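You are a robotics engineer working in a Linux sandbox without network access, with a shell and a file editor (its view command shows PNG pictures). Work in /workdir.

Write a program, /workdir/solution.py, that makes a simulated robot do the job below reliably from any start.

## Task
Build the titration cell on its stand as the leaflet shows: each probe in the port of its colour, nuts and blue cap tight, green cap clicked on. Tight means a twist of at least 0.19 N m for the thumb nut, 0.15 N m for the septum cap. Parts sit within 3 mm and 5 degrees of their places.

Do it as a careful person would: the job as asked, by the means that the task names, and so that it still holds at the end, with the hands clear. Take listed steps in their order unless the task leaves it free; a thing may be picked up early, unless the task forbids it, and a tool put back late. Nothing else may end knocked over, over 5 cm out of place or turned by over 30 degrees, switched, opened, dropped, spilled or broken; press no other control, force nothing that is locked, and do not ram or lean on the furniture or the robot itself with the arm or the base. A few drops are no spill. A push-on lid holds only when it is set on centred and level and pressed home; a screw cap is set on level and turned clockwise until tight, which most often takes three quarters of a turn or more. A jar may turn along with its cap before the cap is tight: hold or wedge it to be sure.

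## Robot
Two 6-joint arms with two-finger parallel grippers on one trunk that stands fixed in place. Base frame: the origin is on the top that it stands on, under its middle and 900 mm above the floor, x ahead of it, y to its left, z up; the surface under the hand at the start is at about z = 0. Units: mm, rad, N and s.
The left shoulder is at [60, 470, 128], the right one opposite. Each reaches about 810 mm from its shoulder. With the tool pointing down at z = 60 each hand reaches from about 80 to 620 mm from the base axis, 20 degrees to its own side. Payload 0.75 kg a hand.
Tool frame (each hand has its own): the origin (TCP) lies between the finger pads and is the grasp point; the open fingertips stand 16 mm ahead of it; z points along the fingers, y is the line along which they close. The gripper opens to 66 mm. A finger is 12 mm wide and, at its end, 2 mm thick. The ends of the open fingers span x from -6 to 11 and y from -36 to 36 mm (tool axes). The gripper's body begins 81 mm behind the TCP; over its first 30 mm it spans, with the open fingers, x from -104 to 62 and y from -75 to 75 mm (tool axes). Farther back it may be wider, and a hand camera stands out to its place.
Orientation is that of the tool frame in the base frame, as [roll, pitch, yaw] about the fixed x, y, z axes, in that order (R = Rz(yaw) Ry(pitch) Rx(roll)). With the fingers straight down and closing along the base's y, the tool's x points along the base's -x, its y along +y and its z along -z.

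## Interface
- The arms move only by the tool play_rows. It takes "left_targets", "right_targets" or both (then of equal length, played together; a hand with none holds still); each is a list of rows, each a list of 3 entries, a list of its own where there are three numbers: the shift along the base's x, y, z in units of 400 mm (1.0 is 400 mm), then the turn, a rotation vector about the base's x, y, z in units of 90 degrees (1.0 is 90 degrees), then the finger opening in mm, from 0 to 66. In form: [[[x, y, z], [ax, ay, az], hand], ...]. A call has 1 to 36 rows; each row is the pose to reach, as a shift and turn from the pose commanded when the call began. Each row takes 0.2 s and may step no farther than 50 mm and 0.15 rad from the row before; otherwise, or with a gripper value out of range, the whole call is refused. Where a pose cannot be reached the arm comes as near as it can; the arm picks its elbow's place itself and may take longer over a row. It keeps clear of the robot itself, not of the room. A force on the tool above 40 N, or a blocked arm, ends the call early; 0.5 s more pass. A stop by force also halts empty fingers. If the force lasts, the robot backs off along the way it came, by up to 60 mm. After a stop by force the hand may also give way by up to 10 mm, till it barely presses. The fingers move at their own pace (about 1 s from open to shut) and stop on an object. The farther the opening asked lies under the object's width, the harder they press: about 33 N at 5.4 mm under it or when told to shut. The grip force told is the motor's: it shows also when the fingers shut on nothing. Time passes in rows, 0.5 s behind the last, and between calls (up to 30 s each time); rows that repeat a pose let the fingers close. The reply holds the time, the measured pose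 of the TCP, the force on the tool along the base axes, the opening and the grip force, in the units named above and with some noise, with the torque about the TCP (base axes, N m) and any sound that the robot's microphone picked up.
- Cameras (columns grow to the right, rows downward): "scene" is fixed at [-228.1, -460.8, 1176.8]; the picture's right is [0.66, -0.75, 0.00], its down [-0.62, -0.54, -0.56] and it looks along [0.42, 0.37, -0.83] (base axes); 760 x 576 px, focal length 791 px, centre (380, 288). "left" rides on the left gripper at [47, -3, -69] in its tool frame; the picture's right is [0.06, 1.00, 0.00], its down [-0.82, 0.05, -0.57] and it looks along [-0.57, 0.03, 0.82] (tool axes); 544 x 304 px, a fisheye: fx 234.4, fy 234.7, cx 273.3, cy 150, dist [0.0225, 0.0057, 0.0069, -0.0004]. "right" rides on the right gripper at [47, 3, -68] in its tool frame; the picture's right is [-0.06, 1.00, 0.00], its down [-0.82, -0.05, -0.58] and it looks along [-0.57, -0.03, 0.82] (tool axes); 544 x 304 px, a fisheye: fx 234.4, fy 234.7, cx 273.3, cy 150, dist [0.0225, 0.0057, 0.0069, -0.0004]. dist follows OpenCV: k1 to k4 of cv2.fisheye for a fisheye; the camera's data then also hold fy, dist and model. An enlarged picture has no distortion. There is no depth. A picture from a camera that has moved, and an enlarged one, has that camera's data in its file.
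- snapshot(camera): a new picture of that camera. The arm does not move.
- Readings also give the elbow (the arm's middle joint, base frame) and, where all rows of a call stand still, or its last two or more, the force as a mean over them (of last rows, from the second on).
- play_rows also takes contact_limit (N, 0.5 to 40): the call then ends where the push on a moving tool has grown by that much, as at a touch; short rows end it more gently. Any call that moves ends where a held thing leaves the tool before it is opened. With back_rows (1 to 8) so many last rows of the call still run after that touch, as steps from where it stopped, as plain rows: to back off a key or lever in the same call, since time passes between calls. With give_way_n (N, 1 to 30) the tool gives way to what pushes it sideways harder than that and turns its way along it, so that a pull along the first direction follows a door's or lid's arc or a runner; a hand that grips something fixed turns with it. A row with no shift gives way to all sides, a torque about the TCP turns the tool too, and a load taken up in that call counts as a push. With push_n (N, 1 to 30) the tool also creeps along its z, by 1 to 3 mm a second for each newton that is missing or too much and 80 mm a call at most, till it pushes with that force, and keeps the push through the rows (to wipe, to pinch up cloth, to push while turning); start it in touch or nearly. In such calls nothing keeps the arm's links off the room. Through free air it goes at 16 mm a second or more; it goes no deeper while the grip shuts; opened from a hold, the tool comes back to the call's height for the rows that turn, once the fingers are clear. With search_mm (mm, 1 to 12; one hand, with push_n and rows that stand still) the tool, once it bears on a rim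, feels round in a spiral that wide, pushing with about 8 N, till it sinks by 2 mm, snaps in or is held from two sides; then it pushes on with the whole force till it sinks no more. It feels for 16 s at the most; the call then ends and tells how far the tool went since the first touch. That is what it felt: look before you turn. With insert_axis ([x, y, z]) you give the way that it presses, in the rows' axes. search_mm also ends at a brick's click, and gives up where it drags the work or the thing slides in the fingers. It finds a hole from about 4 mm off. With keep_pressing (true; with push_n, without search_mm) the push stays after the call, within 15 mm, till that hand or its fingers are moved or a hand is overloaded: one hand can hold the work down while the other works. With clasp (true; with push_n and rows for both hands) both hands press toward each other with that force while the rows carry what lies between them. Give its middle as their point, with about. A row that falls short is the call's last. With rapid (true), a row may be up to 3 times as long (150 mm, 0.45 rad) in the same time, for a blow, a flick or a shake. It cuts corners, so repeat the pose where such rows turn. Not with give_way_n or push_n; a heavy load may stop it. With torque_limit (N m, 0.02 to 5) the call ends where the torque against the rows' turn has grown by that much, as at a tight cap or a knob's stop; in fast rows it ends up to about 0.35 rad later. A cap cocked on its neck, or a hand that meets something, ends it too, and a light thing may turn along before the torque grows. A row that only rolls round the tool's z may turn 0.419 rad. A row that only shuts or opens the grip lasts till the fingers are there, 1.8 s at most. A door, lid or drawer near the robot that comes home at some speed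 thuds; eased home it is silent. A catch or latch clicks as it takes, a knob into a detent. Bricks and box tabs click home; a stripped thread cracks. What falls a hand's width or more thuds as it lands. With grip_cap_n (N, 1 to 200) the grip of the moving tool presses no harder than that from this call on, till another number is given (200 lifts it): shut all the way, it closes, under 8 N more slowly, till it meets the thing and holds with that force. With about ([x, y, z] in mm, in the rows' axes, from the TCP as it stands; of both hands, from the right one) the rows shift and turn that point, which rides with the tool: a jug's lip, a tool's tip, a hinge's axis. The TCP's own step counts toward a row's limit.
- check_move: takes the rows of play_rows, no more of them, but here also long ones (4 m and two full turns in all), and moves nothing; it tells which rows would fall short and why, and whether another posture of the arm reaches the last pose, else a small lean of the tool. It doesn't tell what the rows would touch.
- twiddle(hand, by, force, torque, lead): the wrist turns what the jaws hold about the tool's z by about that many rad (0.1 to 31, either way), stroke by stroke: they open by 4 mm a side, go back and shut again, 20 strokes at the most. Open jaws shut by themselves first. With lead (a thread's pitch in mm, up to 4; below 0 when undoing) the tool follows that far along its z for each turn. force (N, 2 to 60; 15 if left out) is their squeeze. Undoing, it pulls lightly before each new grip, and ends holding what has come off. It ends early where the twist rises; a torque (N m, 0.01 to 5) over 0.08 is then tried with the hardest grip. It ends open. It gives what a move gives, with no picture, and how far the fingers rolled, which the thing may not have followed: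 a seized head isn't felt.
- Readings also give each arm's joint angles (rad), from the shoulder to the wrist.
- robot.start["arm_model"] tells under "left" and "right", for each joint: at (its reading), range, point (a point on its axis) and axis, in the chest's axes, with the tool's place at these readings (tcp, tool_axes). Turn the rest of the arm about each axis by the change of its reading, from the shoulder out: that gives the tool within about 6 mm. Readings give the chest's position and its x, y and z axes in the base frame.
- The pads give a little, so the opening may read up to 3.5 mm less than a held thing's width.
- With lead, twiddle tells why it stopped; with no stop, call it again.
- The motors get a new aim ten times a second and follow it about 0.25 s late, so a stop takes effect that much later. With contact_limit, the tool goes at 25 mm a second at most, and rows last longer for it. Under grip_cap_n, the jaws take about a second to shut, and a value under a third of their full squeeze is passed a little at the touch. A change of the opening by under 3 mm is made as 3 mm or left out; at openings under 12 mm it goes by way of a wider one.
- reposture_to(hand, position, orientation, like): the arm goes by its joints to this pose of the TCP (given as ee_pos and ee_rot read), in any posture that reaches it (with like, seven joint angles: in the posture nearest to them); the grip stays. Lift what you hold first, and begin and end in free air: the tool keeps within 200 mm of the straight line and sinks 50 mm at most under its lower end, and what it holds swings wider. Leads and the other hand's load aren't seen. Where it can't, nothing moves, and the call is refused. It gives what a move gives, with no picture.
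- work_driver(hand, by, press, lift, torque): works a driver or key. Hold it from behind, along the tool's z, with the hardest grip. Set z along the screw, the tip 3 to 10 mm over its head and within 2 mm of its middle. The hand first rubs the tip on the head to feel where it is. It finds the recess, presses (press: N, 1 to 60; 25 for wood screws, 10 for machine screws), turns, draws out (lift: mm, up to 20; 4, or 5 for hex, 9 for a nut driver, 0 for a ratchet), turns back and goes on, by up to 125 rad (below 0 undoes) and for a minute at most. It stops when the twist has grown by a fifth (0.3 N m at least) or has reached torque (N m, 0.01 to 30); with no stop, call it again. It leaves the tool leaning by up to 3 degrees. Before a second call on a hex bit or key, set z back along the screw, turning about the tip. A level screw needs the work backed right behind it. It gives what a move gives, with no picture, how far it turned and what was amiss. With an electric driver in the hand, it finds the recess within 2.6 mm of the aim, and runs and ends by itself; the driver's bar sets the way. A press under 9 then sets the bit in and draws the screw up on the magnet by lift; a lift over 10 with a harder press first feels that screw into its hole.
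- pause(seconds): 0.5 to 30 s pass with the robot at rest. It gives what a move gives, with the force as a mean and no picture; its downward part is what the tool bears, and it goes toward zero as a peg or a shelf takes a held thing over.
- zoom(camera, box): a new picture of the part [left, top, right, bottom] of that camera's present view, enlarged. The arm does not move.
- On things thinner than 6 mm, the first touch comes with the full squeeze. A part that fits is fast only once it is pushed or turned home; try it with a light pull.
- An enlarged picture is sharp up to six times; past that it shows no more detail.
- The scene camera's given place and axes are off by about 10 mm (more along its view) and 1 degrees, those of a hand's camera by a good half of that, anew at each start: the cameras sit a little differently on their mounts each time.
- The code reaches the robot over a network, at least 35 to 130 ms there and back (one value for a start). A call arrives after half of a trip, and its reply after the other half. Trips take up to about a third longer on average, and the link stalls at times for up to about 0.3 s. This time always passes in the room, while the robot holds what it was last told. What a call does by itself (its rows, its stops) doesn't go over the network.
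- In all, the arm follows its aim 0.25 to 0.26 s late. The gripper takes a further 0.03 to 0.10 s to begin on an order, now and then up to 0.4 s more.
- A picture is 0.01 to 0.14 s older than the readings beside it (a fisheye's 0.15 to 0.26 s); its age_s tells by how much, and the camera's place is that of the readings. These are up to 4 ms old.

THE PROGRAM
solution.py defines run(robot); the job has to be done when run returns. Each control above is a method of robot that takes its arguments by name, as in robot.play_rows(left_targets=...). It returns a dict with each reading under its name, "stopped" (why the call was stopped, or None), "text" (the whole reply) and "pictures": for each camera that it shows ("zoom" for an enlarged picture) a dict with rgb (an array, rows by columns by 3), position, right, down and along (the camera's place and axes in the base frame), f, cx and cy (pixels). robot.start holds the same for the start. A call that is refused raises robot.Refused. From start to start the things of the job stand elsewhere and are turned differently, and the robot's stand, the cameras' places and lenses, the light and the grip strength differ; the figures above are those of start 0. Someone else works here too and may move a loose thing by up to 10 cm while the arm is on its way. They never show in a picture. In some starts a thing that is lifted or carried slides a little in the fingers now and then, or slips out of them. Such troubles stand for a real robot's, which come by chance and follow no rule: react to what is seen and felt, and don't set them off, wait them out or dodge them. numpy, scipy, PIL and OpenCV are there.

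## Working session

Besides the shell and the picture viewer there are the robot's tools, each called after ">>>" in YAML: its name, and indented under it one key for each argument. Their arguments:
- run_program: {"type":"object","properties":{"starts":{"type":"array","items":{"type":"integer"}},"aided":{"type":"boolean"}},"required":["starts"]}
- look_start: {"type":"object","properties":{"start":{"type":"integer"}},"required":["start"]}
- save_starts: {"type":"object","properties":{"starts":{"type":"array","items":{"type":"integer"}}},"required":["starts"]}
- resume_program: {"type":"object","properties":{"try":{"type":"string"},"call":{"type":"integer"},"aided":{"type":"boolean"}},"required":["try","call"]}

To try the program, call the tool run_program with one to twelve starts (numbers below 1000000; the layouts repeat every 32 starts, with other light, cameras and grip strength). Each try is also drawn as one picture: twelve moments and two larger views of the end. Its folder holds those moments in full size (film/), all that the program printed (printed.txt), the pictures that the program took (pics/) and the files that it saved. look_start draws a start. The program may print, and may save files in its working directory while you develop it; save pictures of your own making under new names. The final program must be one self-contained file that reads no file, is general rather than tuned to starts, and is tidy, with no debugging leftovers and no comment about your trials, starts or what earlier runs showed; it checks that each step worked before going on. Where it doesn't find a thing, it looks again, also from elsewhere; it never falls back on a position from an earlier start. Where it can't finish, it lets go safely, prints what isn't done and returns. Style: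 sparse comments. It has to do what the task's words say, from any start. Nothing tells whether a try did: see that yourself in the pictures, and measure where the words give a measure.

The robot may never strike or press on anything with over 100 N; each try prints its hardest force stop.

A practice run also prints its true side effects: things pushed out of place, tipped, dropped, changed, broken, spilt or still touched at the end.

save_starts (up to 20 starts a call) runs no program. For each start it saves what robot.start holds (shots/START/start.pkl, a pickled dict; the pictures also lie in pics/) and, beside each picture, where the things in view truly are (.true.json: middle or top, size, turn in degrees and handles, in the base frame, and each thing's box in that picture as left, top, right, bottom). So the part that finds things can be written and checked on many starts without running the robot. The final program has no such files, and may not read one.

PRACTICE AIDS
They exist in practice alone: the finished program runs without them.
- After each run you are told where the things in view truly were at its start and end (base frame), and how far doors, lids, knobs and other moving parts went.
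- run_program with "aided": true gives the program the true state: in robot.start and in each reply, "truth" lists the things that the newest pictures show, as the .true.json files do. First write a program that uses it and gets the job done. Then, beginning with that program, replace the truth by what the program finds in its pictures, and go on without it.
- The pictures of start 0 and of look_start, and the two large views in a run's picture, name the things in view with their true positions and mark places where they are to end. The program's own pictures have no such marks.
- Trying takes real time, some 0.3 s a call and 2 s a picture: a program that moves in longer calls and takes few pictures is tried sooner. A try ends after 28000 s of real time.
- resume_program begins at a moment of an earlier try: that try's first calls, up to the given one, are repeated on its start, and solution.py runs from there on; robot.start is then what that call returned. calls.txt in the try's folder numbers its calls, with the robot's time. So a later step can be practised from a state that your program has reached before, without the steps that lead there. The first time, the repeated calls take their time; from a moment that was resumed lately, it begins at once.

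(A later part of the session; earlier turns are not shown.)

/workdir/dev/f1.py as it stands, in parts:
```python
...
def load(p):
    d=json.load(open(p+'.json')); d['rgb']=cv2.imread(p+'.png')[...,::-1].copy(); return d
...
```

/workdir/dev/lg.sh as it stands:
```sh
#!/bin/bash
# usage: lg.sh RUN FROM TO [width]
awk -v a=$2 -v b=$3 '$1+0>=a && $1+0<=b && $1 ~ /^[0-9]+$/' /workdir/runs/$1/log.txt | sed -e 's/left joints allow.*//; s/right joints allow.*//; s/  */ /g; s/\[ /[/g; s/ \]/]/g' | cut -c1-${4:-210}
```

```bash
cd /workdir; dev/lg.sh 018_start19 38 66; echo; dev/lg.sh 018_start17 80 136
```

```text
 38 # s f791 rack100/0 elec67/0 drai100/1 dosi92/2 seal81/0!(11) dryi66/0 cent99/0 blue43/3!(58) gree100/0 nut99/0 nut90/3 nut63/0 sept80/2 stan86/1 cros71/0
 38 DRAG [0. 66. 0.] [30. -15. 0.] [] [198.83 -25.43 0.49] -107.18
 39 . play r 30 t110 p [348.8 -170.1 199.1] F [-0.5 -0.4 2.7] Mz 0.02 q0.17 w 32.00 0.00 
 40 . play r 16 t114 p [252.5 -71.3 128.8] F [0.9 0.8 2.8] Mz 0.00 q0.20 w 32.00 0.00 
 41 # s f2139 rack97/0 drai100/2 dryi88/0 cent100/0 gree100/0 nut100/0 nut52/1!(96) sept98/0 stan86/4 cros75/1
 42 # r f219 fing100/0 rack94/0!(9) cent100/0 nut100/0 stan84/4 glas58/3
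 43 . play r 6 t116 p [260.1 -58.4 98.1] F [-3. -4.9 0.9] Mz 0.01 q0.19 w 32.00 0.10 
 44 # r f219 fing100/0 head100/0!(6) cent100/0 stan78/1 glas61/1
 45 . play r 5 t118 p [266.3 -49.4 75.5] F [-2.8 -4.6 1.3] Mz 0.00 q0.20 w 32.00 0.10 
 46 . play r 1 t119 p [266.4 -48.3 75.7] F [-3.5 -5.3 0.2] Mz 0.02 q0.20 w 5.80 32.60 
 47 . play r 8 t121 p [266.8 -48.2 75.7] F [-10.1 1.9 -0.5] Mz 0.02 q0.19 w 5.80 33.20 
 48 . play r 2 t122 p [266.6 -48.4 75.8] F [1.9 2.3 -1.4] Mz -0.05 q0.19 w 5.80 33.30 
 49 . play r 1 t124 p [266.5 -48.4 75.9] F [0.2 1. -0.8] Mz 0.01 q0.19 w 31.70 0.10 
 50 . play r 7 t126 p [251.8 -70.1 128.3] F [0.6 1.2 -3.9] Mz -0.02 q0.18 w 31.70 0.00 
 51 # s f2139 rack97/1 drai100/1 dryi90/0 cent100/0 gree100/0 nut100/0 nut52/0!(96) sept98/0 stan87/0 cros75/0
 52 # r f219 fing100/0 rack100/0!(8) head100/0!(6) cent100/0 stan83/1 glas53/1
 52 DRAG [0. 66. 0.] [30. -15. 0.] [] [198.91 -25.78 0.63] -107.19
 53 . play r 3 t130 p [252.9 -70.1 128.6] F [3.7 6.1 -0.7] Mz -0.03 q0.18 w 31.70 0.10 
 54 # s f2139 rack97/1 drai100/0 dryi90/0 cent100/0 gree100/0 nut100/0 nut52/0!(96) sept98/0 stan86/0 cros76/0
 55 # r f219 fing100/0 rack100/1!(8) head100/2!(6) cent100/1 stan84/0 glas48/0
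 56 . play r 6 t132 p [260.5 -59.1 98.6] F [-1.5 -4.2 -0.1] Mz 0.01 q0.20 w 31.70 0.00 
 57 # r f219 fing100/0 cent100/0 stan80/0 glas66/0
 58 . play r 5 t134 p [265.4 -49.2 75.3] F [-2.2 -6. 0.5] Mz 0.00 q0.20 w 31.70 0.00 
 59 . play r 1 t136 p [267. -47.7 75.8] F [-2.7 -5.2 3.9] Mz -0.01 q0.20 w 5.80 32.90 
 60 . play r 8 t138 p [267.4 -48. 75.8] F [-9.8 4.6 -1.9] Mz 0.05 q0.19 w 5.80 33.20 
 61 . play r 2 t139 p [267.1 -48.2 75.8] F [0.5 0.9 3.2] Mz -0.03 q0.19 w 5.80 32.70 
 62 . play r 1 t140 p [267. -48.2 75.9] F [0.3 1.2 -0.1] Mz 0.01 q0.19 w 31.70 0.00 
 63 . play r 7 t142 p [252.2 -69.1 129.5] F [0.8 2.5 -3.1] Mz 0.00 q0.19 w 31.70 0.10 
 64 # s f2149 rack97/1 drai100/0 dryi88/0 cent100/0 gree100/0 nut100/0 nut50/1!(96) sept98/0 stan89/0 cros79/0
 65 # r f219 fing99/0 rack100/0!(7) head100/0!(6) cent100/0 stan84/1 glas51/0
 65 DRAG [0. 66. 0.] [30. -15. 0.] [] [199.32 -26.12 0.72] -107.40
 66 . play r 3 t146 p [252.3 -71.4 128.4] F [1.6 4.3 -0.4] Mz 0.00 q0.19 w 31.70 0.00 

 80 . play r 2 t160 p [541.9 -354.7 18.7] F [-2.1 -0.3 -1.3] Mz -0.06 q-0.04 w 23.40 21.30 
 81 . play r 1 t162 p [541.8 -354.4 18.8] F [-0.3 -0.4 -1.] Mz 0.00 q-0.06 w 34.40 0.10 
 82 . play r 7 t164 p [541.5 -355.2 86.2] F [0.6 -0.5 -4.] Mz -0.03 q-0.05 w 34.40 0.10 
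 83 . play r 16 t167 p [568.3 -58.1 116.3] F [-8.7 -5.5 -1.6] Mz -0.10 q-0.65 w 31.30 0.10 
 84 # s f1915 rack97/0 drai100/0 seal92/1 nut100/0 nut97/0 stan73/2 glas64/0 cros72/2
 84 nut true [546. -354. 9.] tilt0 z[0.0, 17.0] est-true [2.6 1.7 -0.5] | stand true [0.1 3.2 0.1]
 85 # r f240 fing97/1 rack100/1 dosi100/0!(12) nut87/0 sept93/2 stan74/2
 85 nut true [546. -354. 9.] tilt0 z[0.0, 17.0] est-true [2.5 1.7 -0.5] | stand true [0.1 3.3 0.1]
 86 . play r 8 t170 p [581.3 -39. 89.2] F [-8.9 -5.9 -0.3] Mz 0.07 q-0.63 w 31.30 0.10 
 87 # r f280 fing97/2 nut100/0 stan63/1
 87 nut true [546. -354. 9.] tilt0 z[0.0, 17.0] est-true [2.5 1.8 -0.5] | stand true [0.2 3.4 0.1]
 88 . play r 5 t172 p [588.3 -24.2 71.9] F [-7.5 -4.2 0.2] Mz 0.00 q-0.59 w 31.30 0.00 
 89 . play r 1 t173 p [588.5 -24.3 72.] F [-9.4 -7.2 1.7] Mz -0.03 q-0.59 w 5.80 21.10 
 90 . play r 36 t177 p [500.2 -112.9 70.] F [2.8 2.3 1.4] Mz 0.10 q-0.89 w 0.00 15.00 stopped in row 15 (right hand): the held thing left the tool; the commanded pose is now the measured one stopped in row 15 (
 91 . play r 2 t178 p [500.2 -112.9 69.9] F [2.1 1.5 1.1] Mz 0.08 q-0.89 w 0.00 15.00 
 92 . play r 1 t179 p [500.5 -113.2 69.3] F [-1.1 -1.2 -0.4] Mz -0.02 q-0.88 w 31.90 0.10 
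 93 . play r 9 t182 p [479.6 -144.3 111.] F [6.7 3.4 -1.5] Mz -0.08 q-0.87 w 31.90 0.20 
 94 # s f2043 rack96/0 head99/0 drai100/0 seal91/1 cent99/0 nut100/0 nut96/0 stan77/4 glas60/0 cros70/1
 94 nut true [546. -354. 9.] tilt0 z[0.0, 17.0] est-true [2.5 1.7 -0.4] | stand true [0. 2.2 0.1]
 95 # r f278 fing96/0 rack96/1 stan73/3 glas26/4!(46) cros68/0
 95 nut true [546. -354. 9.] tilt0 z[0.0, 17.0] est-true [2.4 1.8 -0.4] | stand true [0. 2.7 0.2]
 95 DRAG [-57.16 -33. 0.] [-150. -135. 0.] [] [575.83 -44.07 0.73] 5.87
 96 . play r 12 t189 p [504.1 -106. 126.9] F [-5.9 -5.8 -1.] Mz -0.04 q-0.15 w 31.90 0.10 
 97 # s f2007 rack96/0 head100/0 drai100/0 seal91/1 cent97/0 nut100/0 nut95/0 stan71/0 glas61/0 cros67/0
 97 nut true [546. -354. 9.] tilt0 z[0.0, 17.0] est-true [2.4 1.8 -0.4] | stand true [0. 2.5 0.2]
 98 # r f219 fing96/0 rack100/0 nut80/0 stan70/4 glas48/0 cros76/0
 98 nut true [546. -354. 9.] tilt0 z[0.0, 17.0] est-true [2.3 1.8 -0.4] | stand true [0. 2.6 0.3]
 99 . play r 6 t191 p [514.2 -95.2 96.8] F [-6.2 -4.5 -0.1] Mz -0.02 q-0.15 w 31.90 0.10 
100 # r f220 fing97/0 stan73/1 glas72/3 cros76/2!(9)
100 nut true [546. -354. 9.] tilt0 z[0.0, 17.0] est-true [2.3 1.8 -0.4] | stand true [0. 2.4 0.3]
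101 . play r 5 t193 p [521. -87.4 72.6] F [-6.7 -5.3 -0.2] Mz 0.02 q-0.15 w 31.90 0.00 
102 . play r 1 t194 p [521.5 -87.5 72.9] F [-8.1 -7.8 0.7] Mz 0.00 q-0.14 w 5.80 20.70 
103 . play r 36 t196 p [483.6 -120.5 72.5] F [-1.4 0. -0.1] Mz -0.01 q-0.15 w 0.00 16.60 stopped in row 6 (right hand): the held thing left the tool; the commanded pose is now the measured one stopped in row 6 
104 . play r 2 t197 p [483.6 -120.5 72.5] F [-0.6 0. 0.4] Mz 0.00 q-0.15 w 0.00 16.10 
105 . play r 1 t198 p [483.9 -120.8 72.5] F [-0.4 -1.2 0.7] Mz -0.01 q-0.15 w 31.90 0.10 
106 . play r 7 t200 p [468.8 -139.3 123.8] F [6.5 5.3 -1.4] Mz 0.02 q-0.15 w 31.90 0.10 
107 # s f2053 rack92/1 head98/0 drai100/0 seal89/1 cent98/0 nut100/0 nut97/0 stan77/5 glas60/0 cros73/0
107 nut true [546. -354. 9.] tilt0 z[0.0, 17.0] est-true [2.3 1.7 -0.4] | stand e [-0.6 1.6 0.3]
108 # r f219 fing98/0 rack100/0 stan71/1 glas50/0 cros89/1
108 nut true [546. -354. 9.] tilt0 z[0.0, 17.0] est-true [2.3 1.8 -0.4] | stand e [-0.6 1.7 0.4]
108 DRAG [-57.16 -33. 0.] [-135. -120. 0.] [] [561.15 -56.13 0.88] 6.38
109 . play r 5 t206 p [488.5 -117.3 126.7] F [-5.9 -5.2 -2.1] Mz -0.01 q-0.15 w 31.90 0.00 
110 # s f2034 rack96/0 head99/0 drai100/0 seal95/0 cent98/0 nut99/0 nut99/0 stan73/0 glas64/0 cros72/0
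110 nut true [546. -354. 9.] tilt0 z[0.0, 17.0] est-true [2.3 1.8 -0.4] | stand e [-0.6 1.6 0.4]
111 # r f219 fing96/0 rack95/0 stan66/1 glas56/0 cros85/0
111 nut true [546. -354. 9.] tilt0 z[0.0, 17.0] est-true [2.2 1.8 -0.4] | stand e [-0.5 1.8 0.4]
112 . play r 6 t208 p [498.6 -106.1 96.2] F [-5.8 -4.8 -0.1] Mz -0.05 q-0.15 w 31.90 0.10 
113 # r f219 fing96/0 rack100/0 stan74/1 glas51/0 cros79/0
113 nut true [546. -354. 9.] tilt0 z[0.0, 17.0] est-true [2.2 1.8 -0.4] | stand e [-0.4 1.9 0.5]
114 . play r 5 t210 p [506.1 -100.5 74.2] F [-5.3 -5.3 0.6] Mz -0.01 q-0.14 w 31.90 0.00 
115 . play r 1 t211 p [507.8 -99.2 75.] F [-4.3 -4.3 1.6] Mz -0.01 q-0.14 w 5.80 20.70 
116 . play r 35 t214 p [450.3 -146.7 72.6] F [-0.8 -0.7 0.5] Mz 0.01 q-0.16 w 0.00 16.00 stopped in row 9 (right hand): the held thing left the tool; the commanded pose is now the measured one stopped in row 9 
117 . play r 2 t215 p [450.4 -146.6 72.6] F [-0.4 0.8 0.3] Mz 0.02 q-0.16 w 0.00 16.00 
118 . play r 1 t216 p [450.6 -147.4 72.6] F [-3. -2.6 -1.3] Mz -0.01 q-0.15 w 31.90 0.10 
119 . play r 7 t218 p [433.7 -165.8 124.5] F [4.8 4.4 -1.6] Mz -0.03 q-0.15 w 31.90 0.00 
120 # s f2100 rack90/1 head98/0 drai100/0 seal81/0 cent98/0 nut98/0 nut96/0 stan72/5 glas64/0 cros69/0
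120 nut true [546. -354. 9.] tilt0 z[0.0, 17.0] est-true [2.2 1.8 -0.4] | stand e [-0.5 1.3 0.4]
121 # r f219 fing100/0 rack100/0!(10) stan70/1 glas68/0!(14) cros87/0
121 nut true [546. -354. 9.] tilt0 z[0.0, 17.0] est-true [2.2 1.8 -0.4] | stand e [-0.7 1.4 0.5]
121 DRAG [-57.16 -33. 0.] [-105. -90. 0.] [] [529.02 -84.39 0.97] 4.81
122 . play r 5 t224 p [456. -144.1 126.3] F [-5.2 -5.4 -1.2] Mz -0.02 q-0.16 w 31.90 0.00 
123 # s f2062 rack91/0 head99/0 drai100/0 seal88/0 cent99/0 nut99/0 nut96/0 stan79/0 glas56/0 cros71/0
123 nut true [546. -354. 9.] tilt0 z[0.0, 17.0] est-true [2.2 1.8 -0.4] | stand e [-0.6 1.4 0.5]
124 # r f219 fing97/0 rack100/1 stan66/0 glas51/0 cros88/1
124 nut true [546. -354. 9.] tilt0 z[0.0, 17.0] est-true [2.2 1.8 -0.4] | stand e [-0.5 1.4 0.5]
125 . play r 6 t226 p [466.4 -133.4 94.8] F [-4.2 -3.9 0.] Mz 0.01 q-0.16 w 31.90 0.00 
126 # r f220 fing99/0 rack100/1!(13) stan75/0 glas50/0 cros83/0
126 nut true [546. -354. 9.] tilt0 z[0.0, 17.0] est-true [2.2 1.9 -0.4] | stand e [-0.5 1.5 0.6]
127 . play r 5 t228 p [474.1 -124.6 75.8] F [-1.7 -2.1 1.3] Mz -0.01 q-0.15 w 31.90 0.10 
128 . play r 3 t229 p [472. -126.2 71.3] F [-1.5 -0.6 1.5] Mz 0.01 q-0.15 w 31.90 0.00 
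129 . play r 3 t230 p [472.3 -126.2 72.4] F [-5. -5.2 -0.9] Mz -0.01 q-0.15 w 31.90 0.00 
130 . play r 1 t232 p [473.7 -126.9 72.8] F [-5.7 -5.3 2.2] Mz 0.00 q-0.15 w 5.80 21.50 
131 . play r 26 t234 p [441.1 -153.7 72.6] F [-0.3 1. 0.6] Mz 0.05 q-0.17 w 0.00 16.30 stopped in row 6 (right hand): the held thing left the tool; the commanded pose is now the measured one stopped in row 6 (r
132 . play r 2 t235 p [441.1 -153.6 72.6] F [0.1 0.4 -0.2] Mz 0.01 q-0.17 w 0.00 16.80 
133 . play r 1 t236 p [441.4 -154.4 72.5] F [-1.9 -1.8 -0.4] Mz -0.02 q-0.16 w 31.90 0.00 
134 . play r 7 t238 p [424.8 -173.1 124.7] F [3.3 1.7 -2.9] Mz -0.03 q-0.16 w 31.90 0.00 
135 # s f2110 rack89/1 head99/0 drai100/0 seal80/0 cent100/0 nut99/0 nut96/0 stan80/4 glas59/0 cros66/1
135 nut true [546. -354. 9.] tilt0 z[0.0, 17.0] est-true [2.1 1.8 -0.4] | stand e [-0. 1.8 0.5]
136 # r f219 fing100/0 gree73/0 stan72/1 cros72/0
136 nut true [546. -354. 9.] tilt0 z[0.0, 17.0] est-true [2.1 1.9 -0.4] | stand true [0.1 1.7 0.5]
136 DRAG [-57.16 -33. 0.] [-105. -75. 0.] [] [519.79 -92.08 1.04] 5.12
```

```bash
cd /workdir; dev/lg.sh 018_start14 117 162 190; echo; dev/lg.sh 018_start8 136 195 190 | grep -v ' \. '
```

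```text
117 . play l 1 t211 p [424.7 362.1 26.6] F [1.3 0. -2.2] Mz 0.02 q-0.73 w 18.00 0.00 
117 PICK cross left slope 6 [437. 351. 6.]
118 . play l 7 t213 p [424.8 362.3 67.6] F [1. -0.6 -3.8] Mz -0.03 q-0.77 w 18.00 0.10 
119 . play l 11 t216 p [445.8 338.1 138.5] F [-5.6 0.6 -1.6] Mz 0.00 q-0.77 w 22.00 0.00 
120 # l f545 fing99/0 cros69/4
120 cross true [434. 350. 6.] tilt0 z[0.0, 12.0] est-true [1.3 0.3 -0.4] | stand e [1.6 -1.2 0.4]
121 . play l 12 t219 p [439.5 334.3 35.6] F [-0.2 0.4 2.5] Mz -0.05 q-0.89 w 22.00 0.10 
122 # l f556 fing100/0 cros85/0
122 cross true [434. 350. 6.] tilt0 z[0.0, 12.0] est-true [1.2 0.2 -0.4] | stand e [1.6 -1.2 0.4]
123 . play l 4 t221 p [441. 334.7 18.6] F [0.6 1.3 3.] Mz 0.00 q-0.89 w 22.00 0.20 
124 . play l 3 t222 p [439.3 336. 16.5] F [4.9 -1.2 -2.2] Mz -0.05 q-0.90 w 22.00 0.00 
125 . play l 1 t223 p [439.1 336.2 16.5] F [6.2 -1.4 0.1] Mz 0.02 q-0.90 w 9.00 27.30 
125 PLACE cross [322.68 174.79 41.88]
126 . play l 11 t226 p [440.4 336.6 137.8] F [1.5 -0.5 -4.3] Mz 0.01 q-0.86 w 9.00 26.60 
127 # s f774 rack100/0 head100/0 elec88/0 drai100/0 dosi100/0 seal83/0 dryi66/0 blue100/0 gree89/0 nut96/0 nut94/0 nut95/0 sept100/0 stan81/0 glas58/0
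127 cross true [434. 350. 121.] tilt21 z[108.0, 133.0] est-true [1.4 -0.4 5.8] inhand [0.2 -0.2 0.1 -0.9 -0.7 0.9] | stand e [1.7 -1.2 0.4]
128 . play l 15 t230 p [320.7 161. 178.2] F [0.9 -0.2 2.] Mz 0.04 q-0.88 w 9.00 27.40 
129 # l f484 rack100/1!(11) nut86/1 nut92/0 stan76/4!(13) glas64/0 cros35/1!(92)
129 cross true [321. 176. 161.] tilt22 z[148.0, 174.0] est-true [2.5 -1.1 5.] inhand [0.1 -0.2 0.1 -0.9 -0.7 1.] | stand e [1.7 -1.1 0.4]
130 # l f267 rack100/0 nut94/0 nut100/0 stan70/1 glas63/0 cros66/2
130 cross true [321. 176. 161.] tilt22 z[148.0, 174.0] est-true [1.8 4.6 4.] inhand [3.4 -3.6 -1.9 4.7 1.2 0.4] | stand e [1.7 -1.2 0.4]
131 . play l 7 t233 p [320.7 156.3 147.5] F [0.2 0.1 2.1] Mz -0.02 q-0.85 w 9.00 27.00 
132 # l f462 blue100/1 nut82/0 nut100/0 stan28/3!(6) glas73/0 cros75/0
132 cross true [322. 171. 130.] tilt25 z[115.0, 144.0] est-true [1.4 4.2 3.3] inhand [3.4 -3.8 -1.7 4.6 1.2 0.5] | stand e [1.6 -1.2 0.5]
133 . play l 10 t236 p [321.3 157.4 73.7] F [2.1 0.3 8.4] Mz -0.07 q-0.89 w 9.00 26.70 
134 # s f3354 nut76/0!(10) stan67/1!(14)
134 cross true [323. 172. 56.] tilt25 z[41.0, 71.0] est-true [0.6 3.3 3.8] inhand [3.4 -3.8 -1.7 4.6 1.2 0.5] | stand e [1.6 -1.2 0.5]
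135 # l f265 cros47/0!(94)
135 cross true [323. 172. 56.] tilt25 z[41.0, 71.0] est-true [1.8 4.2 3.5] inhand [3.4 -3.8 -1.7 4.6 1.2 0.5] | stand e [1.6 -1.2 0.5]
136 # l f219 cros62/4
136 cross true [323. 172. 56.] tilt25 z[41.0, 70.0] est-true [2.5 2.1 0.5] inhand [3.8 -10.9 -2.1 3.4 0.5 -2.7] | stand e [1.6 -1.2 0.5]
137 . play l 7 t238 p [321.2 161. 75.4] F [3.1 -2.6 7.] Mz -0.04 q-1.03 w 9.00 26.60 
138 . play l 3 t239 p [320.5 159.6 72.6] F [-0.5 -0.1 7.3] Mz 0.02 q-1.04 w 9.00 27.30 
139 . play l 3 t241 p [320.1 160.1 71.9] F [2.2 -1.6 9.3] Mz -0.03 q-1.03 w 9.00 26.90 
140 . play l 3 t242 p [319.9 160.4 71.3] F [0.7 -2.3 10.4] Mz -0.04 q-1.03 w 9.00 27.00 
141 . play l 4 t243 p [320.2 158.3 69.] F [2.6 -4.1 14.1] Mz 0.04 q-1.03 w 9.00 27.20 
141 entered 2.82
141 seated 2.82
142 . play l 2 t244 p [320. 158.5 69.] F [0.4 -0.3 1.7] Mz 0.07 q-1.03 w 9.00 26.70 
143 . play l 1 t246 p [319.7 158.3 69.] F [-0.9 -0.4 1.1] Mz 0.00 q-1.03 w 14.00 0.10 
144 . play l 12 t249 p [318.6 161.2 171.1] F [0.4 -0.6 -2.8] Mz 0.01 q-0.94 w 14.00 0.00 
145 # l f524 fing94/1 rack91/0 blue98/0 nut88/0 nut100/0 stan56/8!(6) glas26/3!(56) cros65/5
145 cross true [321. 172. 48.] tilt0 z[42.0, 54.0] est-true [0.5 0.3 -0.2] | stand e [1.6 -1.2 0.5]
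146 # s f3717 stan71/1 glas15/0!(25) cros63/5
146 cross true [321. 172. 48.] tilt0 z[42.0, 54.0] est-true [0.4 -0.5 -1.4] | stand e [1.6 -1.2 0.5]
146 ended [(True, False), (True, False)] [-0.03 -0.33 152.04 2.62 -2.29 -1.11]
146 PICK cross left slope 6 [321. 172. 47.]
147 . play l 8 t252 p [320.9 158.7 176.2] F [-3.4 3.6 -2.1] Mz 0.01 q-0.81 w 14.00 0.10 
148 # l f562 fing89/0 blue100/0!(10) nut91/0 stan55/6!(11) glas19/0!(60) cros54/1!(100)
148 cross true [321. 172. 48.] tilt0 z[42.0, 54.0] est-true [0.4 -0.5 -1.4] | stand e [1.6 -1.2 0.5]
149 # l f506 fing91/0 blue100/0!(10) nut93/0 nut100/0 stan66/4!(14) glas71/0 cros36/9!(100)
149 cross true [321. 172. 48.] tilt0 z[42.0, 54.0] est-true [-1.6 -1.6 -1.4] | stand e [-0.4 -2.3 0.5]
150 # l f472 fing91/0 blue100/0!(10) nut87/0 nut94/0 stan67/2 glas17/0!(64) cros61/1
150 cross true [321. 172. 48.] tilt0 z[42.0, 54.0] est-true [0.5 -1.9 -1.4] | stand e [1.6 -2.5 0.5]
151 . play l 10 t255 p [320.6 155.8 76.3] F [0.2 0.7 3.3] Mz -0.01 q-0.83 w 13.70 0.20 
152 # l f575 fing100/2 cros77/15
152 cross true [322. 170. 50.] tilt5 z[42.0, 58.0] est-true [-0.5 -0.1 -3.2] | stand e [1.7 -2.7 0.5]
153 . play l 4 t256 p [322. 154.2 63.6] F [-0.4 1.2 11.5] Mz -0.02 q-0.83 w 13.30 0.10 
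154 . play l 3 t258 p [322.1 154.2 63.5] F [-1.4 2.5 12.5] Mz 0.04 q-0.83 w 13.30 0.00 
155 . play l 3 t260 p [321.9 154. 63.4] F [-1.9 3. 13.7] Mz 0.01 q-0.83 w 14.00 0.00 
156 . play l 3 t261 p [321.9 154. 63.4] F [-3.2 2.6 16.2] Mz 0.00 q-0.83 w 14.40 0.10 
157 . play l 1 t262 p [323.4 154.2 62.9] F [-0.6 0.8 13.8] Mz 0.04 q-0.83 w 9.00 26.60 
157 PLACE cross [322.69 173.3 41.98]
157 seated -0.90
158 . play l 2 t263 p [323.5 154.1 62.9] F [0.4 0.5 7.4] Mz 0.03 q-0.83 w 9.00 26.70 
159 . play l 1 t265 p [323. 154.1 63.5] F [-0.6 -0.3 0.7] Mz 0.05 q-0.83 w 14.00 0.10 
160 . play l 11 t268 p [323.1 155.8 175.4] F [0.8 -0.5 -3.3] Mz 0.00 q-0.80 w 14.00 0.10 
161 # l f594 fing85/1 nut84/2 stan56/6!(9) glas75/10 cros50/1!(100)
161 cross true [321. 171. 48.] tilt0 z[42.0, 54.0] est-true [1.7 2. -0.3] | stand e [1.7 -3. 0.5]
162 # s f3717 stan73/19 glas10/0!(25)
162 cross true [321. 171. 48.] tilt0 z[42.0, 54.0] est-true [1.7 2.9 -0.2] | stand e [1.7 -2.1 0.6]
162 ended [(False, True), (False, False)] [0. 0. 152.07 0. 0. 0.]
162 STEP seal ring real 372 cpu 18
162 PICK seal ring left slope 0 [252. 468. 6.]

136 # s f3018 rack100/0!(14) nut92/0 stan76/0 glas52/1 cros64/1
136 glass true [217. 139. 79.] tilt0 z[38.0, 120.0] est-true [3. -1. -0.4] | stand e [3.4 -0.8 1.]
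136 ended [(True, False), (True, False)] [-0.06 0.01 -101.09 -0.31 0.33 -0.52]
136 STEP cross real 340 cpu 21
136 PICK cross left slope 6 [404. 96. 5.]
138 # l f571 fing80/0 rack100/0!(11) blue95/0 gree100/0 cros84/8
138 cross true [400. 96. 6.] tilt0 z[0.0, 12.0] est-true [4. -0.2 -0.4] | stand e [3.6 -0.9 1.]
140 # l f573 fing98/0 cros80/1
140 cross true [400. 96. 6.] tilt0 z[0.0, 12.0] est-true [3.9 -0.2 -0.4] | stand e [3.5 -0.9 1.]
142 PLACE cross [220.66 138.09 42.49]
144 # s f791 rack100/0 head80/0 elec98/0 drai100/1 dosi100/0 dryi76/0 blue100/0 gree88/1 nut100/0 nut100/0 nut100/0 sept98/1 stan84/0 glas50/0
144 cross true [399. 97. 126.] tilt0 z[120.0, 132.0] est-true [4.1 -0.3 -0.9] inhand [-0.2 0.3 0.3 -0.1 -0.2 0.8] | stand e [3.6 -0.9 1.]
146 # l f485 rack100/0!(7) stan53/2!(9) glas59/0 cros65/2
146 cross true [218. 138. 168.] tilt1 z[162.0, 174.0] est-true [2.3 -0.4 -2.1] inhand [-0.3 -0.3 -0.3 -0.7 0.5 0.4] | stand e [3.6 -0.9 1.]
148 # l f485 stan55/6!(6) glas64/0 cros70/0
148 cross true [217. 141. 136.] tilt0 z[130.0, 142.0] est-true [2.7 -0.9 -2.3] inhand [-0.2 -0.4 -0.2 -0.7 0.6 0.4] | stand e [3.6 -0.9 1.]
150 # s f3705 stan75/0
150 cross true [218. 140. 60.] tilt0 z[54.0, 66.0] est-true [2.6 -1.8 -2.] inhand [-0.2 -0.4 -0.2 -0.7 0.6 0.4] | stand e [3.6 -0.9 1.]
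151 # l f259 cros71/1
151 cross true [218. 140. 60.] tilt0 z[54.0, 66.0] est-true [2.3 -1.2 -2.2] inhand [0.1 -0.2 -0.2 -0.9 0.4 0.4] | stand e [3.6 -0.9 1.]
153 entered 0.14
153 seated 0.14
157 # l f614 fing92/2 nut100/0 stan63/9!(7) glas61/7 cros61/3
157 cross true [218. 140. 48.] tilt0 z[42.0, 54.0] est-true [2.4 0.7 -0.2] | stand e [3.6 -1. 1.]
158 # s f4340 stan75/0 glas10/0!(56) cros54/12!(100)
158 cross true [218. 140. 48.] tilt0 z[42.0, 54.0] est-true [2.4 0.7 -0.1] | stand e [3.6 -1. 1.]
158 ended [(True, False), (False, True)] [-0.2 0.1 -58.77 2.38 1.28 -0.41]
158 PICK cross left slope 6 [220. 141. 48.]
160 # l f588 fing93/1 rack100/2!(9) nut100/0 stan43/3!(9) glas64/2 cros55/0
160 cross true [218. 140. 48.] tilt0 z[42.0, 54.0] est-true [2.2 0.9 -0.2] | stand e [3.6 -1. 1.]
162 # l f592 fing100/0 cros77/3
162 cross true [218. 140. 48.] tilt0 z[42.0, 54.0] est-true [2.1 0.8 -0.1] | stand e [3.6 -1. 1.]
164 PLACE cross [220.65 138.03 42.52]
164 seated -0.41
168 # l f626 fing94/2 nut100/0!(14) stan45/4!(7) glas62/0 cros62/8
168 cross true [217. 141. 48.] tilt0 z[42.0, 54.0] est-true [1.9 1.1 -0.3] | stand e [3.6 -1. 1.]
169 # s f4299 stan76/0 glas13/1!(58) cros44/9!(100)
169 cross true [217. 141. 48.] tilt0 z[42.0, 54.0] est-true [1.9 1.1 -0.3] | stand e [3.6 -1. 1.]
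169 ended [(True, False), (False, True)] [-0.03 0.09 -59.24 3.07 3.23 -0.6]
169 PICK cross left slope 6 [219. 142. 48.]
171 # l f594 fing93/1 rack100/4!(7) nut100/0 stan62/6!(9) glas65/0 cros52/0!(100)
171 cross true [217. 141. 48.] tilt0 z[42.0, 54.0] est-true [1.9 1. -0.3] | stand e [3.6 -1. 1.]
172 # l f533 fing93/1 rack100/6!(13) nut100/0 stan34/2!(15) glas61/0 cros57/0
172 cross true [217. 141. 48.] tilt0 z[42.0, 54.0] est-true [1.8 1. -0.3] | stand e [3.6 -1. 1.]
174 # l f594 fing100/0 cros79/2
174 cross true [217. 141. 48.] tilt0 z[42.0, 54.0] est-true [1.7 0.9 -0.6] | stand e [3.5 -1. 1.]
176 PLACE cross [220.6 137.99 42.52]
178 # s f791 rack100/0 elec99/0 drai100/1 dosi100/0 dryi74/0 blue100/0 gree68/0 nut100/0 nut100/0 nut100/0 stan80/0 glas39/0!(57)
178 cross true [216. 141. 169.] tilt2 z[162.0, 176.0] est-true [3.3 0.6 -1.7] inhand [0.2 0.2 0.3 -0.1 0.3 -0.] | stand e [3.5 -1. 1.]
180 # l f488 rack100/5!(8) stan75/8!(10) glas58/2 cros62/1
180 cross true [217. 139. 170.] tilt2 z[163.0, 176.0] est-true [3.1 0.4 -2.2] inhand [-0.3 0.1 -0.1 -0.8 -0.3 -0.3] | stand e [3.4 -1. 1.]
182 # l f485 stan63/14!(6) glas70/2 cros59/0
182 cross true [217. 138. 135.] tilt2 z[128.0, 142.0] est-true [2.6 1. -1.7] inhand [-0.5 -0.1 -0.1 -0.8 -0.3 -0.3] | stand e [3.4 -0.9 1.]
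184 # s f3705 stan80/0
184 cross true [217. 138. 59.] tilt3 z[52.0, 66.0] est-true [3.2 -0.4 -1.7] inhand [-0.5 -0.1 -0.1 -0.8 -0.3 -0.3] | stand e [3.5 -0.9 1.]
185 # l f260 cros60/1
185 cross true [217. 138. 59.] tilt3 z[52.0, 66.0] est-true [2.5 0.2 -1.8] inhand [-0.7 -0.1 -0.2 -1. -0.6 -0.6] | stand e [3.5 -0.9 1.]
190 entered 0.19
190 seated 0.19
194 # l f635 fing91/1 nut100/1 stan77/8!(7) glas61/4 cros61/1
194 cross true [218. 139. 48.] tilt0 z[42.0, 54.0] est-true [1.6 0.6 -0.1] | stand e [3.5 -1. 1.]
195 # s f4340 stan77/0 glas16/1!(57) cros44/9!(100)
195 cross true [218. 139. 48.] tilt0 z[42.0, 54.0] est-true [1.6 0.6 -0.1] | stand e [3.5 -1. 1.]
195 ended [(True, False), (False, True)] [0.05 0.13 -59.05 1.09 1.6 -0.4]
195 STEP seal ring real 465 cpu 24
195 PICK seal ring left slope 0 [222. 502. 6.]
```

```bash
cd /workdir; for r in runs/*_start*; do f=$r/log.txt; [ -f $f ] && echo $r $(grep -oE ' w [0-9.]+ [0-9.]+' $f | awk '$3>12 && $2>2{s+=$3;n++} END{if(n)printf "%.1f n=%d", s/n, n}'); done | awk 'NF>1' | tr '\n' ';'
```

```text
runs/011_start1 33.0 n=12;runs/011_start12 24.0 n=11;runs/011_start8 33.1 n=47;runs/013_start8 33.0 n=62;runs/016_start10 33.0 n=364;runs/016_start12 24.0 n=357;runs/016_start16 33.0 n=297;runs/016_start8 33.0 n=293;runs/018_start14 27.0 n=310;runs/018_start16 33.0 n=281;runs/018_start17 21.1 n=28;runs/018_start19 33.1 n=30;runs/018_start2 33.0 n=262;runs/018_start8 33.0 n=284;
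```

```bash
cd /workdir; cat mont.py; ls runs/018_start8 runs/018_start8/pics | head -30
```

```text
import sys, cv2, numpy as np
def mont(files,out,cols=2,scale=1.0,label=True):
    ims=[cv2.imread(f) if isinstance(f,str) else f for f in files]
    if scale!=1: ims=[cv2.resize(i,None,fx=scale,fy=scale,interpolation=cv2.INTER_AREA if scale<1 else cv2.INTER_CUBIC) for i in ims]
    h=max(i.shape[0] for i in ims); w=max(i.shape[1] for i in ims)
    rows=(len(ims)+cols-1)//cols
    M=np.zeros((rows*h,cols*w,3),np.uint8)
    for k,i in enumerate(ims):
        i=i.copy()
        if label and isinstance(files[k],str): cv2.putText(i,files[k].split('/')[-1][:-4],(3,12),0,0.45,(0,255,255),1)
        M[k//cols*h:k//cols*h+i.shape[0],k%cols*w:k%cols*w+i.shape[1]]=i
    cv2.imwrite(out,M)
if __name__=='__main__':
    mont(sys.argv[4:],sys.argv[1],int(sys.argv[2]),float(sys.argv[3]))
runs/018_start8:
calls.pkl
calls.txt
ck_089.pkl
ck_112.pkl
ck_136.pkl
ck_195.pkl
ck_217.pkl
ck_241.pkl
ck_294.pkl
ck_351.pkl
ck_526.pkl
ck_547.pkl
ck_601.pkl
ck_631.pkl
ck_659.pkl
ck_687.pkl
ck_717.pkl
film
film.png
log.txt
ov
pics
printed.txt
solution.py

runs/018_start8/pics:
000_left.json
000_left.png
000_right.json
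```

```bash
cd /workdir; r=runs/018_start8/ov; q=runs/018_start14/ov; python mont.py tmp/m.png 3 0.75 $r/146.jpg $r/151.jpg $r/157.jpg $r/158.jpg $r/162.jpg $r/168.jpg $q/129.jpg $q/132.jpg $q/145.jpg; python -c "
import cv2;print(cv2.imread('/workdir/tmp/m.png').shape)"
```

```text
(1296, 1710, 3)
```

View /workdir/tmp/m.png

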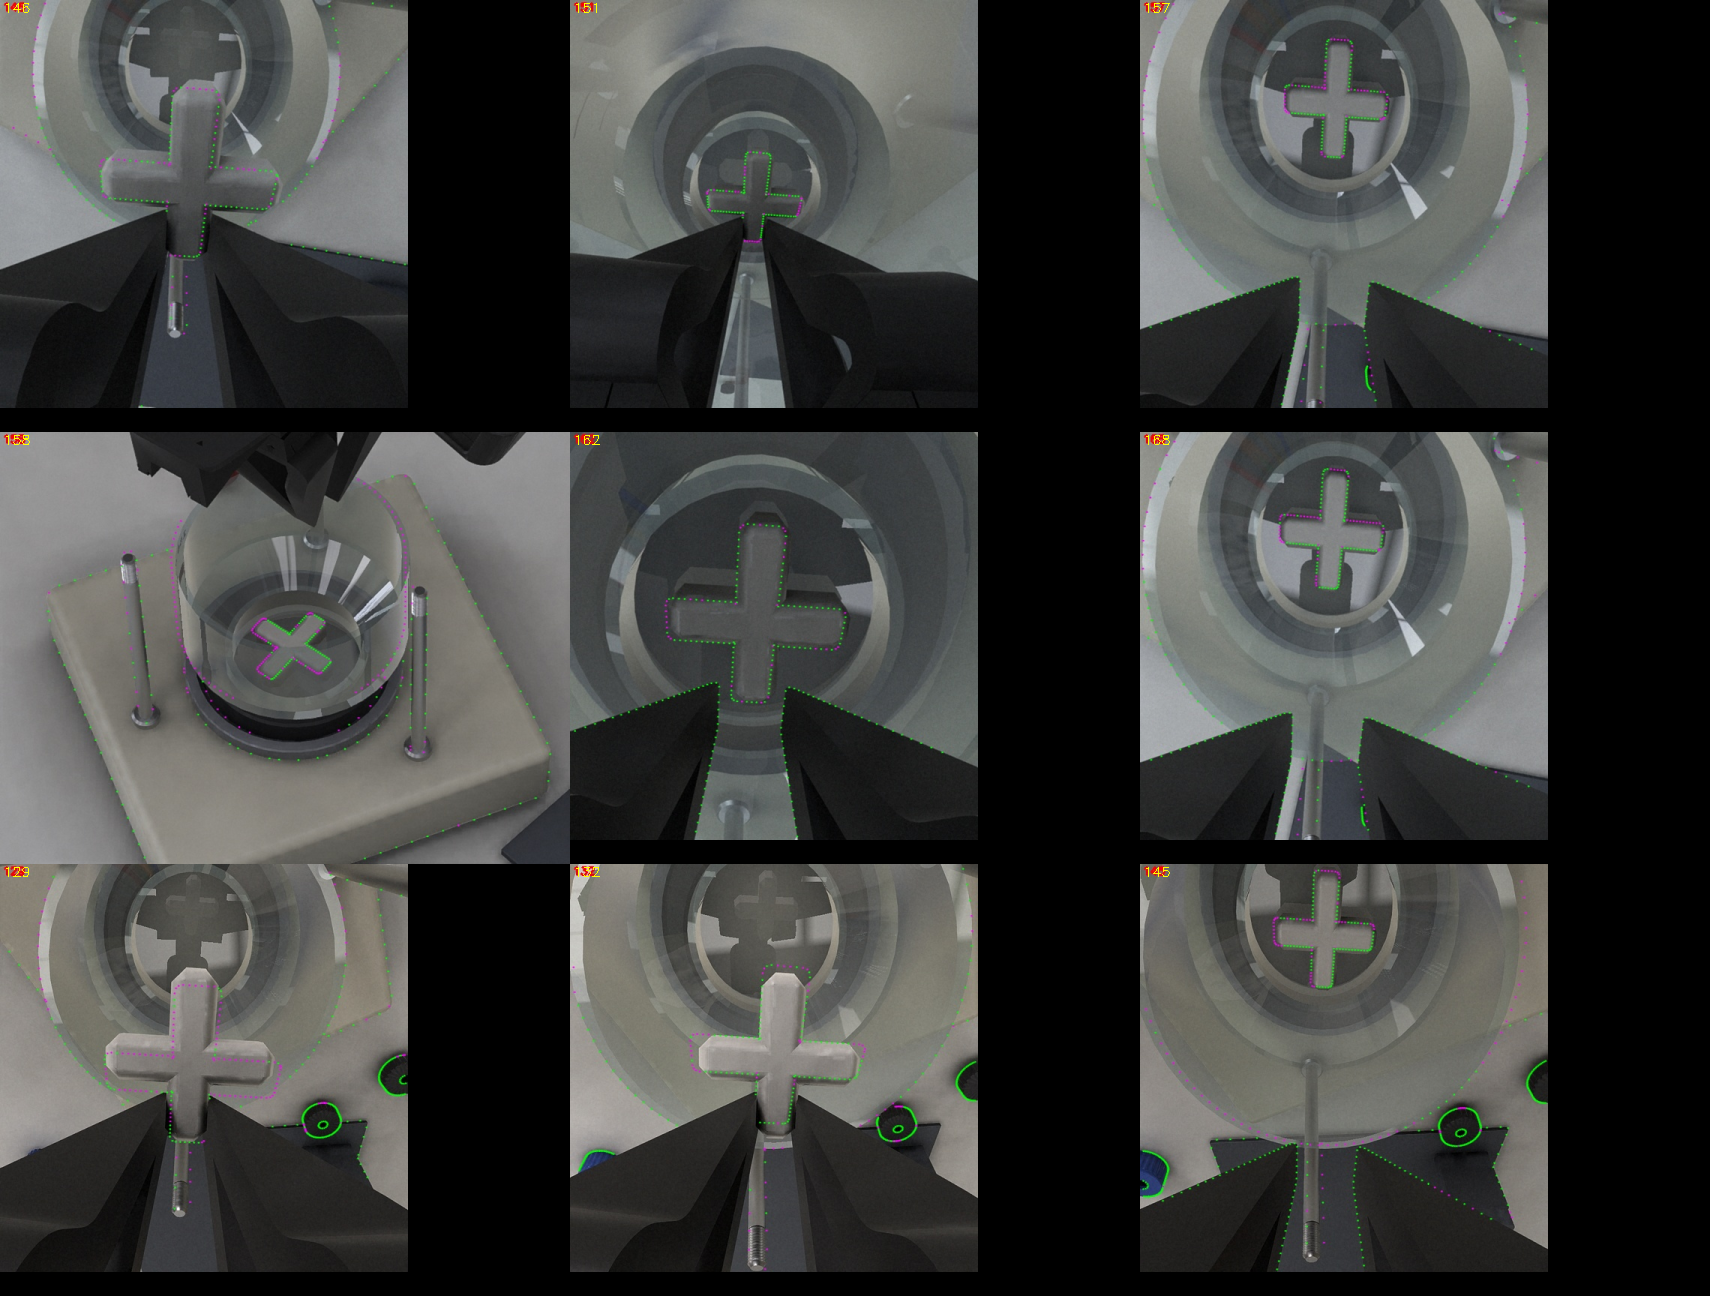

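```bash
cd /workdir; cat > dev/stack.py <<'E'
import pickle,sys,numpy as np
for run in sys.argv[1:]:
    calls=pickle.load(open('/workdir/runs/%s/calls.pkl'%run,'rb')); st={}; last=None; print(run)
    for n,(name,k,rep) in enumerate(calls,1):
        if name not in('zoom','snapshot'): continue
        now={u['name']:np.array(u['centre']) for u in rep.get('truth') or []}
        st.update(now)
        s=st.get('cell stirrer stand')
        if s is None or 'cell stirrer stand' not in now: continue
        o=[]
        for nm,z in(('centring ring',46),('glass titration cell',79),('stirring cross',48),('seal ring',119)):
            o.append('%s(%d,%d)'%(nm[:4],*(now[nm]-s)[:2]) if nm in now and abs(now[nm][2]-z)<2 and np.hypot(*(now[nm]-s)[:2])<15 else '')
        line=(tuple(s[:2]),o)
        if any(o) and (last is None or line[0]!=last[0] or any(a and a!=b for a,b in zip(o,last[1]))):
            print('  ',n,s[:2],*o)
            last=(line[0],[a or b for a,b in zip(o,last[1] if last else o)])
E
python dev/stack.py 018_start8 018_start16 018_start2 018_start14
```

```text
018_start8
   111 [217. 139.] cent(1,0)   
   135 [217. 139.] cent(0,0) glas(0,0)  
   150 [217. 139.] cent(0,-1) glas(1,-3)  
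   157 [217. 139.] cent(0,-1) glas(1,-1) stir(1,1) 
   162 [217. 139.] cent(0,-1) glas(1,-2) stir(1,1) 
   168 [217. 139.] cent(0,-1) glas(1,-2) stir(0,2) 
   178 [217. 139.] cent(-1,-1) glas(-1,-1)  
   184 [217. 139.] cent(0,-1) glas(0,-3)  
   194 [217. 139.] cent(0,-1) glas(1,-2) stir(1,0) 
   216 [217. 139.] cent(0,-1) glas(0,-1) stir(1,1) seal(0,1)
   293 [217. 139.] cent(-1,1) glas(-1,2) stir(-1,1) seal(-2,3)
   316 [216. 139.] cent(0,1) glas(0,2) stir(0,1) seal(-1,3)
   350 [216. 139.] cent(0,1) glas(0,2) stir(0,2) seal(-1,3)
   383 [217. 138.] cent(-1,1) glas(-1,2) stir(-1,2) seal(-1,3)
   446 [217. 138.] cent(-1,1) glas(-1,2) stir(-1,2) seal(-1,4)
   510 [217. 138.] cent(-1,1) glas(-1,2) stir(-1,2) seal(-2,4)
018_start16
   63 [255. 161.] cent(1,0)   
   90 [255. 161.] cent(1,-1) glas(2,-1)  
   137 [255. 161.] cent(1,0) glas(2,-1)  
   144 [255. 161.] cent(1,0) glas(2,-1) stir(1,0) 
   165 [255. 161.] cent(1,0) glas(2,-1) stir(1,0) seal(1,-1)
   187 [255. 161.] cent(1,-1) glas(2,-1) stir(1,0) seal(1,-1)
   210 [255. 161.] cent(1,0) glas(2,-1) stir(1,0) seal(1,-1)
   244 [255. 162.] cent(1,-1) glas(2,-1) stir(1,0) seal(1,-2)
   269 [255. 162.] cent(1,-1) glas(2,-1) stir(1,0) seal(1,-1)
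   303 [255. 162.] cent(1,-1) glas(2,-1) stir(0,0) seal(1,-1)
   331 [255. 162.] cent(1,0) glas(2,-1) stir(0,0) seal(1,-1)
   379 [255. 163.] cent(1,-1) glas(2,-2) stir(1,-1) seal(1,-2)
   406 [255. 163.] cent(2,-1) glas(2,-1) stir(1,0) seal(2,-2)
   459 [255. 163.] cent(2,-1) glas(2,-1) stir(1,0) seal(2,-1)
   556 [256. 164.] cent(1,-1) glas(2,-1) stir(0,0) seal(1,-2)
018_start2
   61 [263.  71.] cent(0,0)   
   87 [263.  71.] cent(-1,1) glas(-1,2)  
   130 [263.  71.] cent(0,0) glas(2,0)  
   137 [263.  71.] cent(0,0) glas(1,0) stir(-1,1) 
   160 [263.  71.] cent(0,0) glas(0,1) stir(-1,2) seal(0,1)
   184 [263.  71.] cent(0,0) glas(1,0) stir(-1,2) seal(0,1)
   209 [263.  71.] cent(1,0) glas(1,1) stir(-1,2) seal(0,1)
   243 [264.  73.] cent(0,0) glas(1,0) stir(-1,1) seal(0,0)
   275 [263.  73.] cent(1,0) glas(2,0) stir(0,1) seal(1,0)
   311 [264.  73.] cent(0,0) glas(1,0) stir(-1,1) seal(0,0)
   367 [263.  72.] cent(1,0) glas(2,1) stir(0,2) seal(1,1)
   392 [263.  73.] cent(1,0) glas(2,0) stir(0,1) seal(1,0)
018_start14
   68 [321. 176.] cent(1,1)   
   93 [321. 176.] cent(0,1) glas(0,2)  
   134 [321. 176.] cent(-1,-1) glas(-1,-1)  
   145 [321. 176.] cent(-1,1) glas(-1,1) stir(0,-4) 
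   152 [321. 176.] cent(0,-1)   
   161 [321. 176.] cent(1,-1) glas(1,-2) stir(0,-5) 
   183 [321. 176.] cent(1,-1) glas(0,-1) stir(0,-5) seal(0,-1)
   277 [321. 178.] cent(1,-2) glas(1,-1) stir(0,-5) seal(0,-1)
   300 [321. 178.] cent(1,-1) glas(1,-1) stir(0,-5) seal(0,-1)
   335 [320. 178.] cent(1,-1) glas(1,-1) stir(0,-4) seal(0,0)
   391 [319. 179.] cent(1,-2) glas(2,-1) stir(1,-5) seal(1,-1)
   419 [318. 179.] cent(1,-1) glas(2,-1) stir(1,-5) seal(1,-1)
   490 [319. 179.] cent(0,-1) glas(1,-1) stir(0,-5) seal(0,-1)
   511 [318. 179.] cent(1,-1) glas(2,-1) stir(1,-5) seal(1,-1)
```

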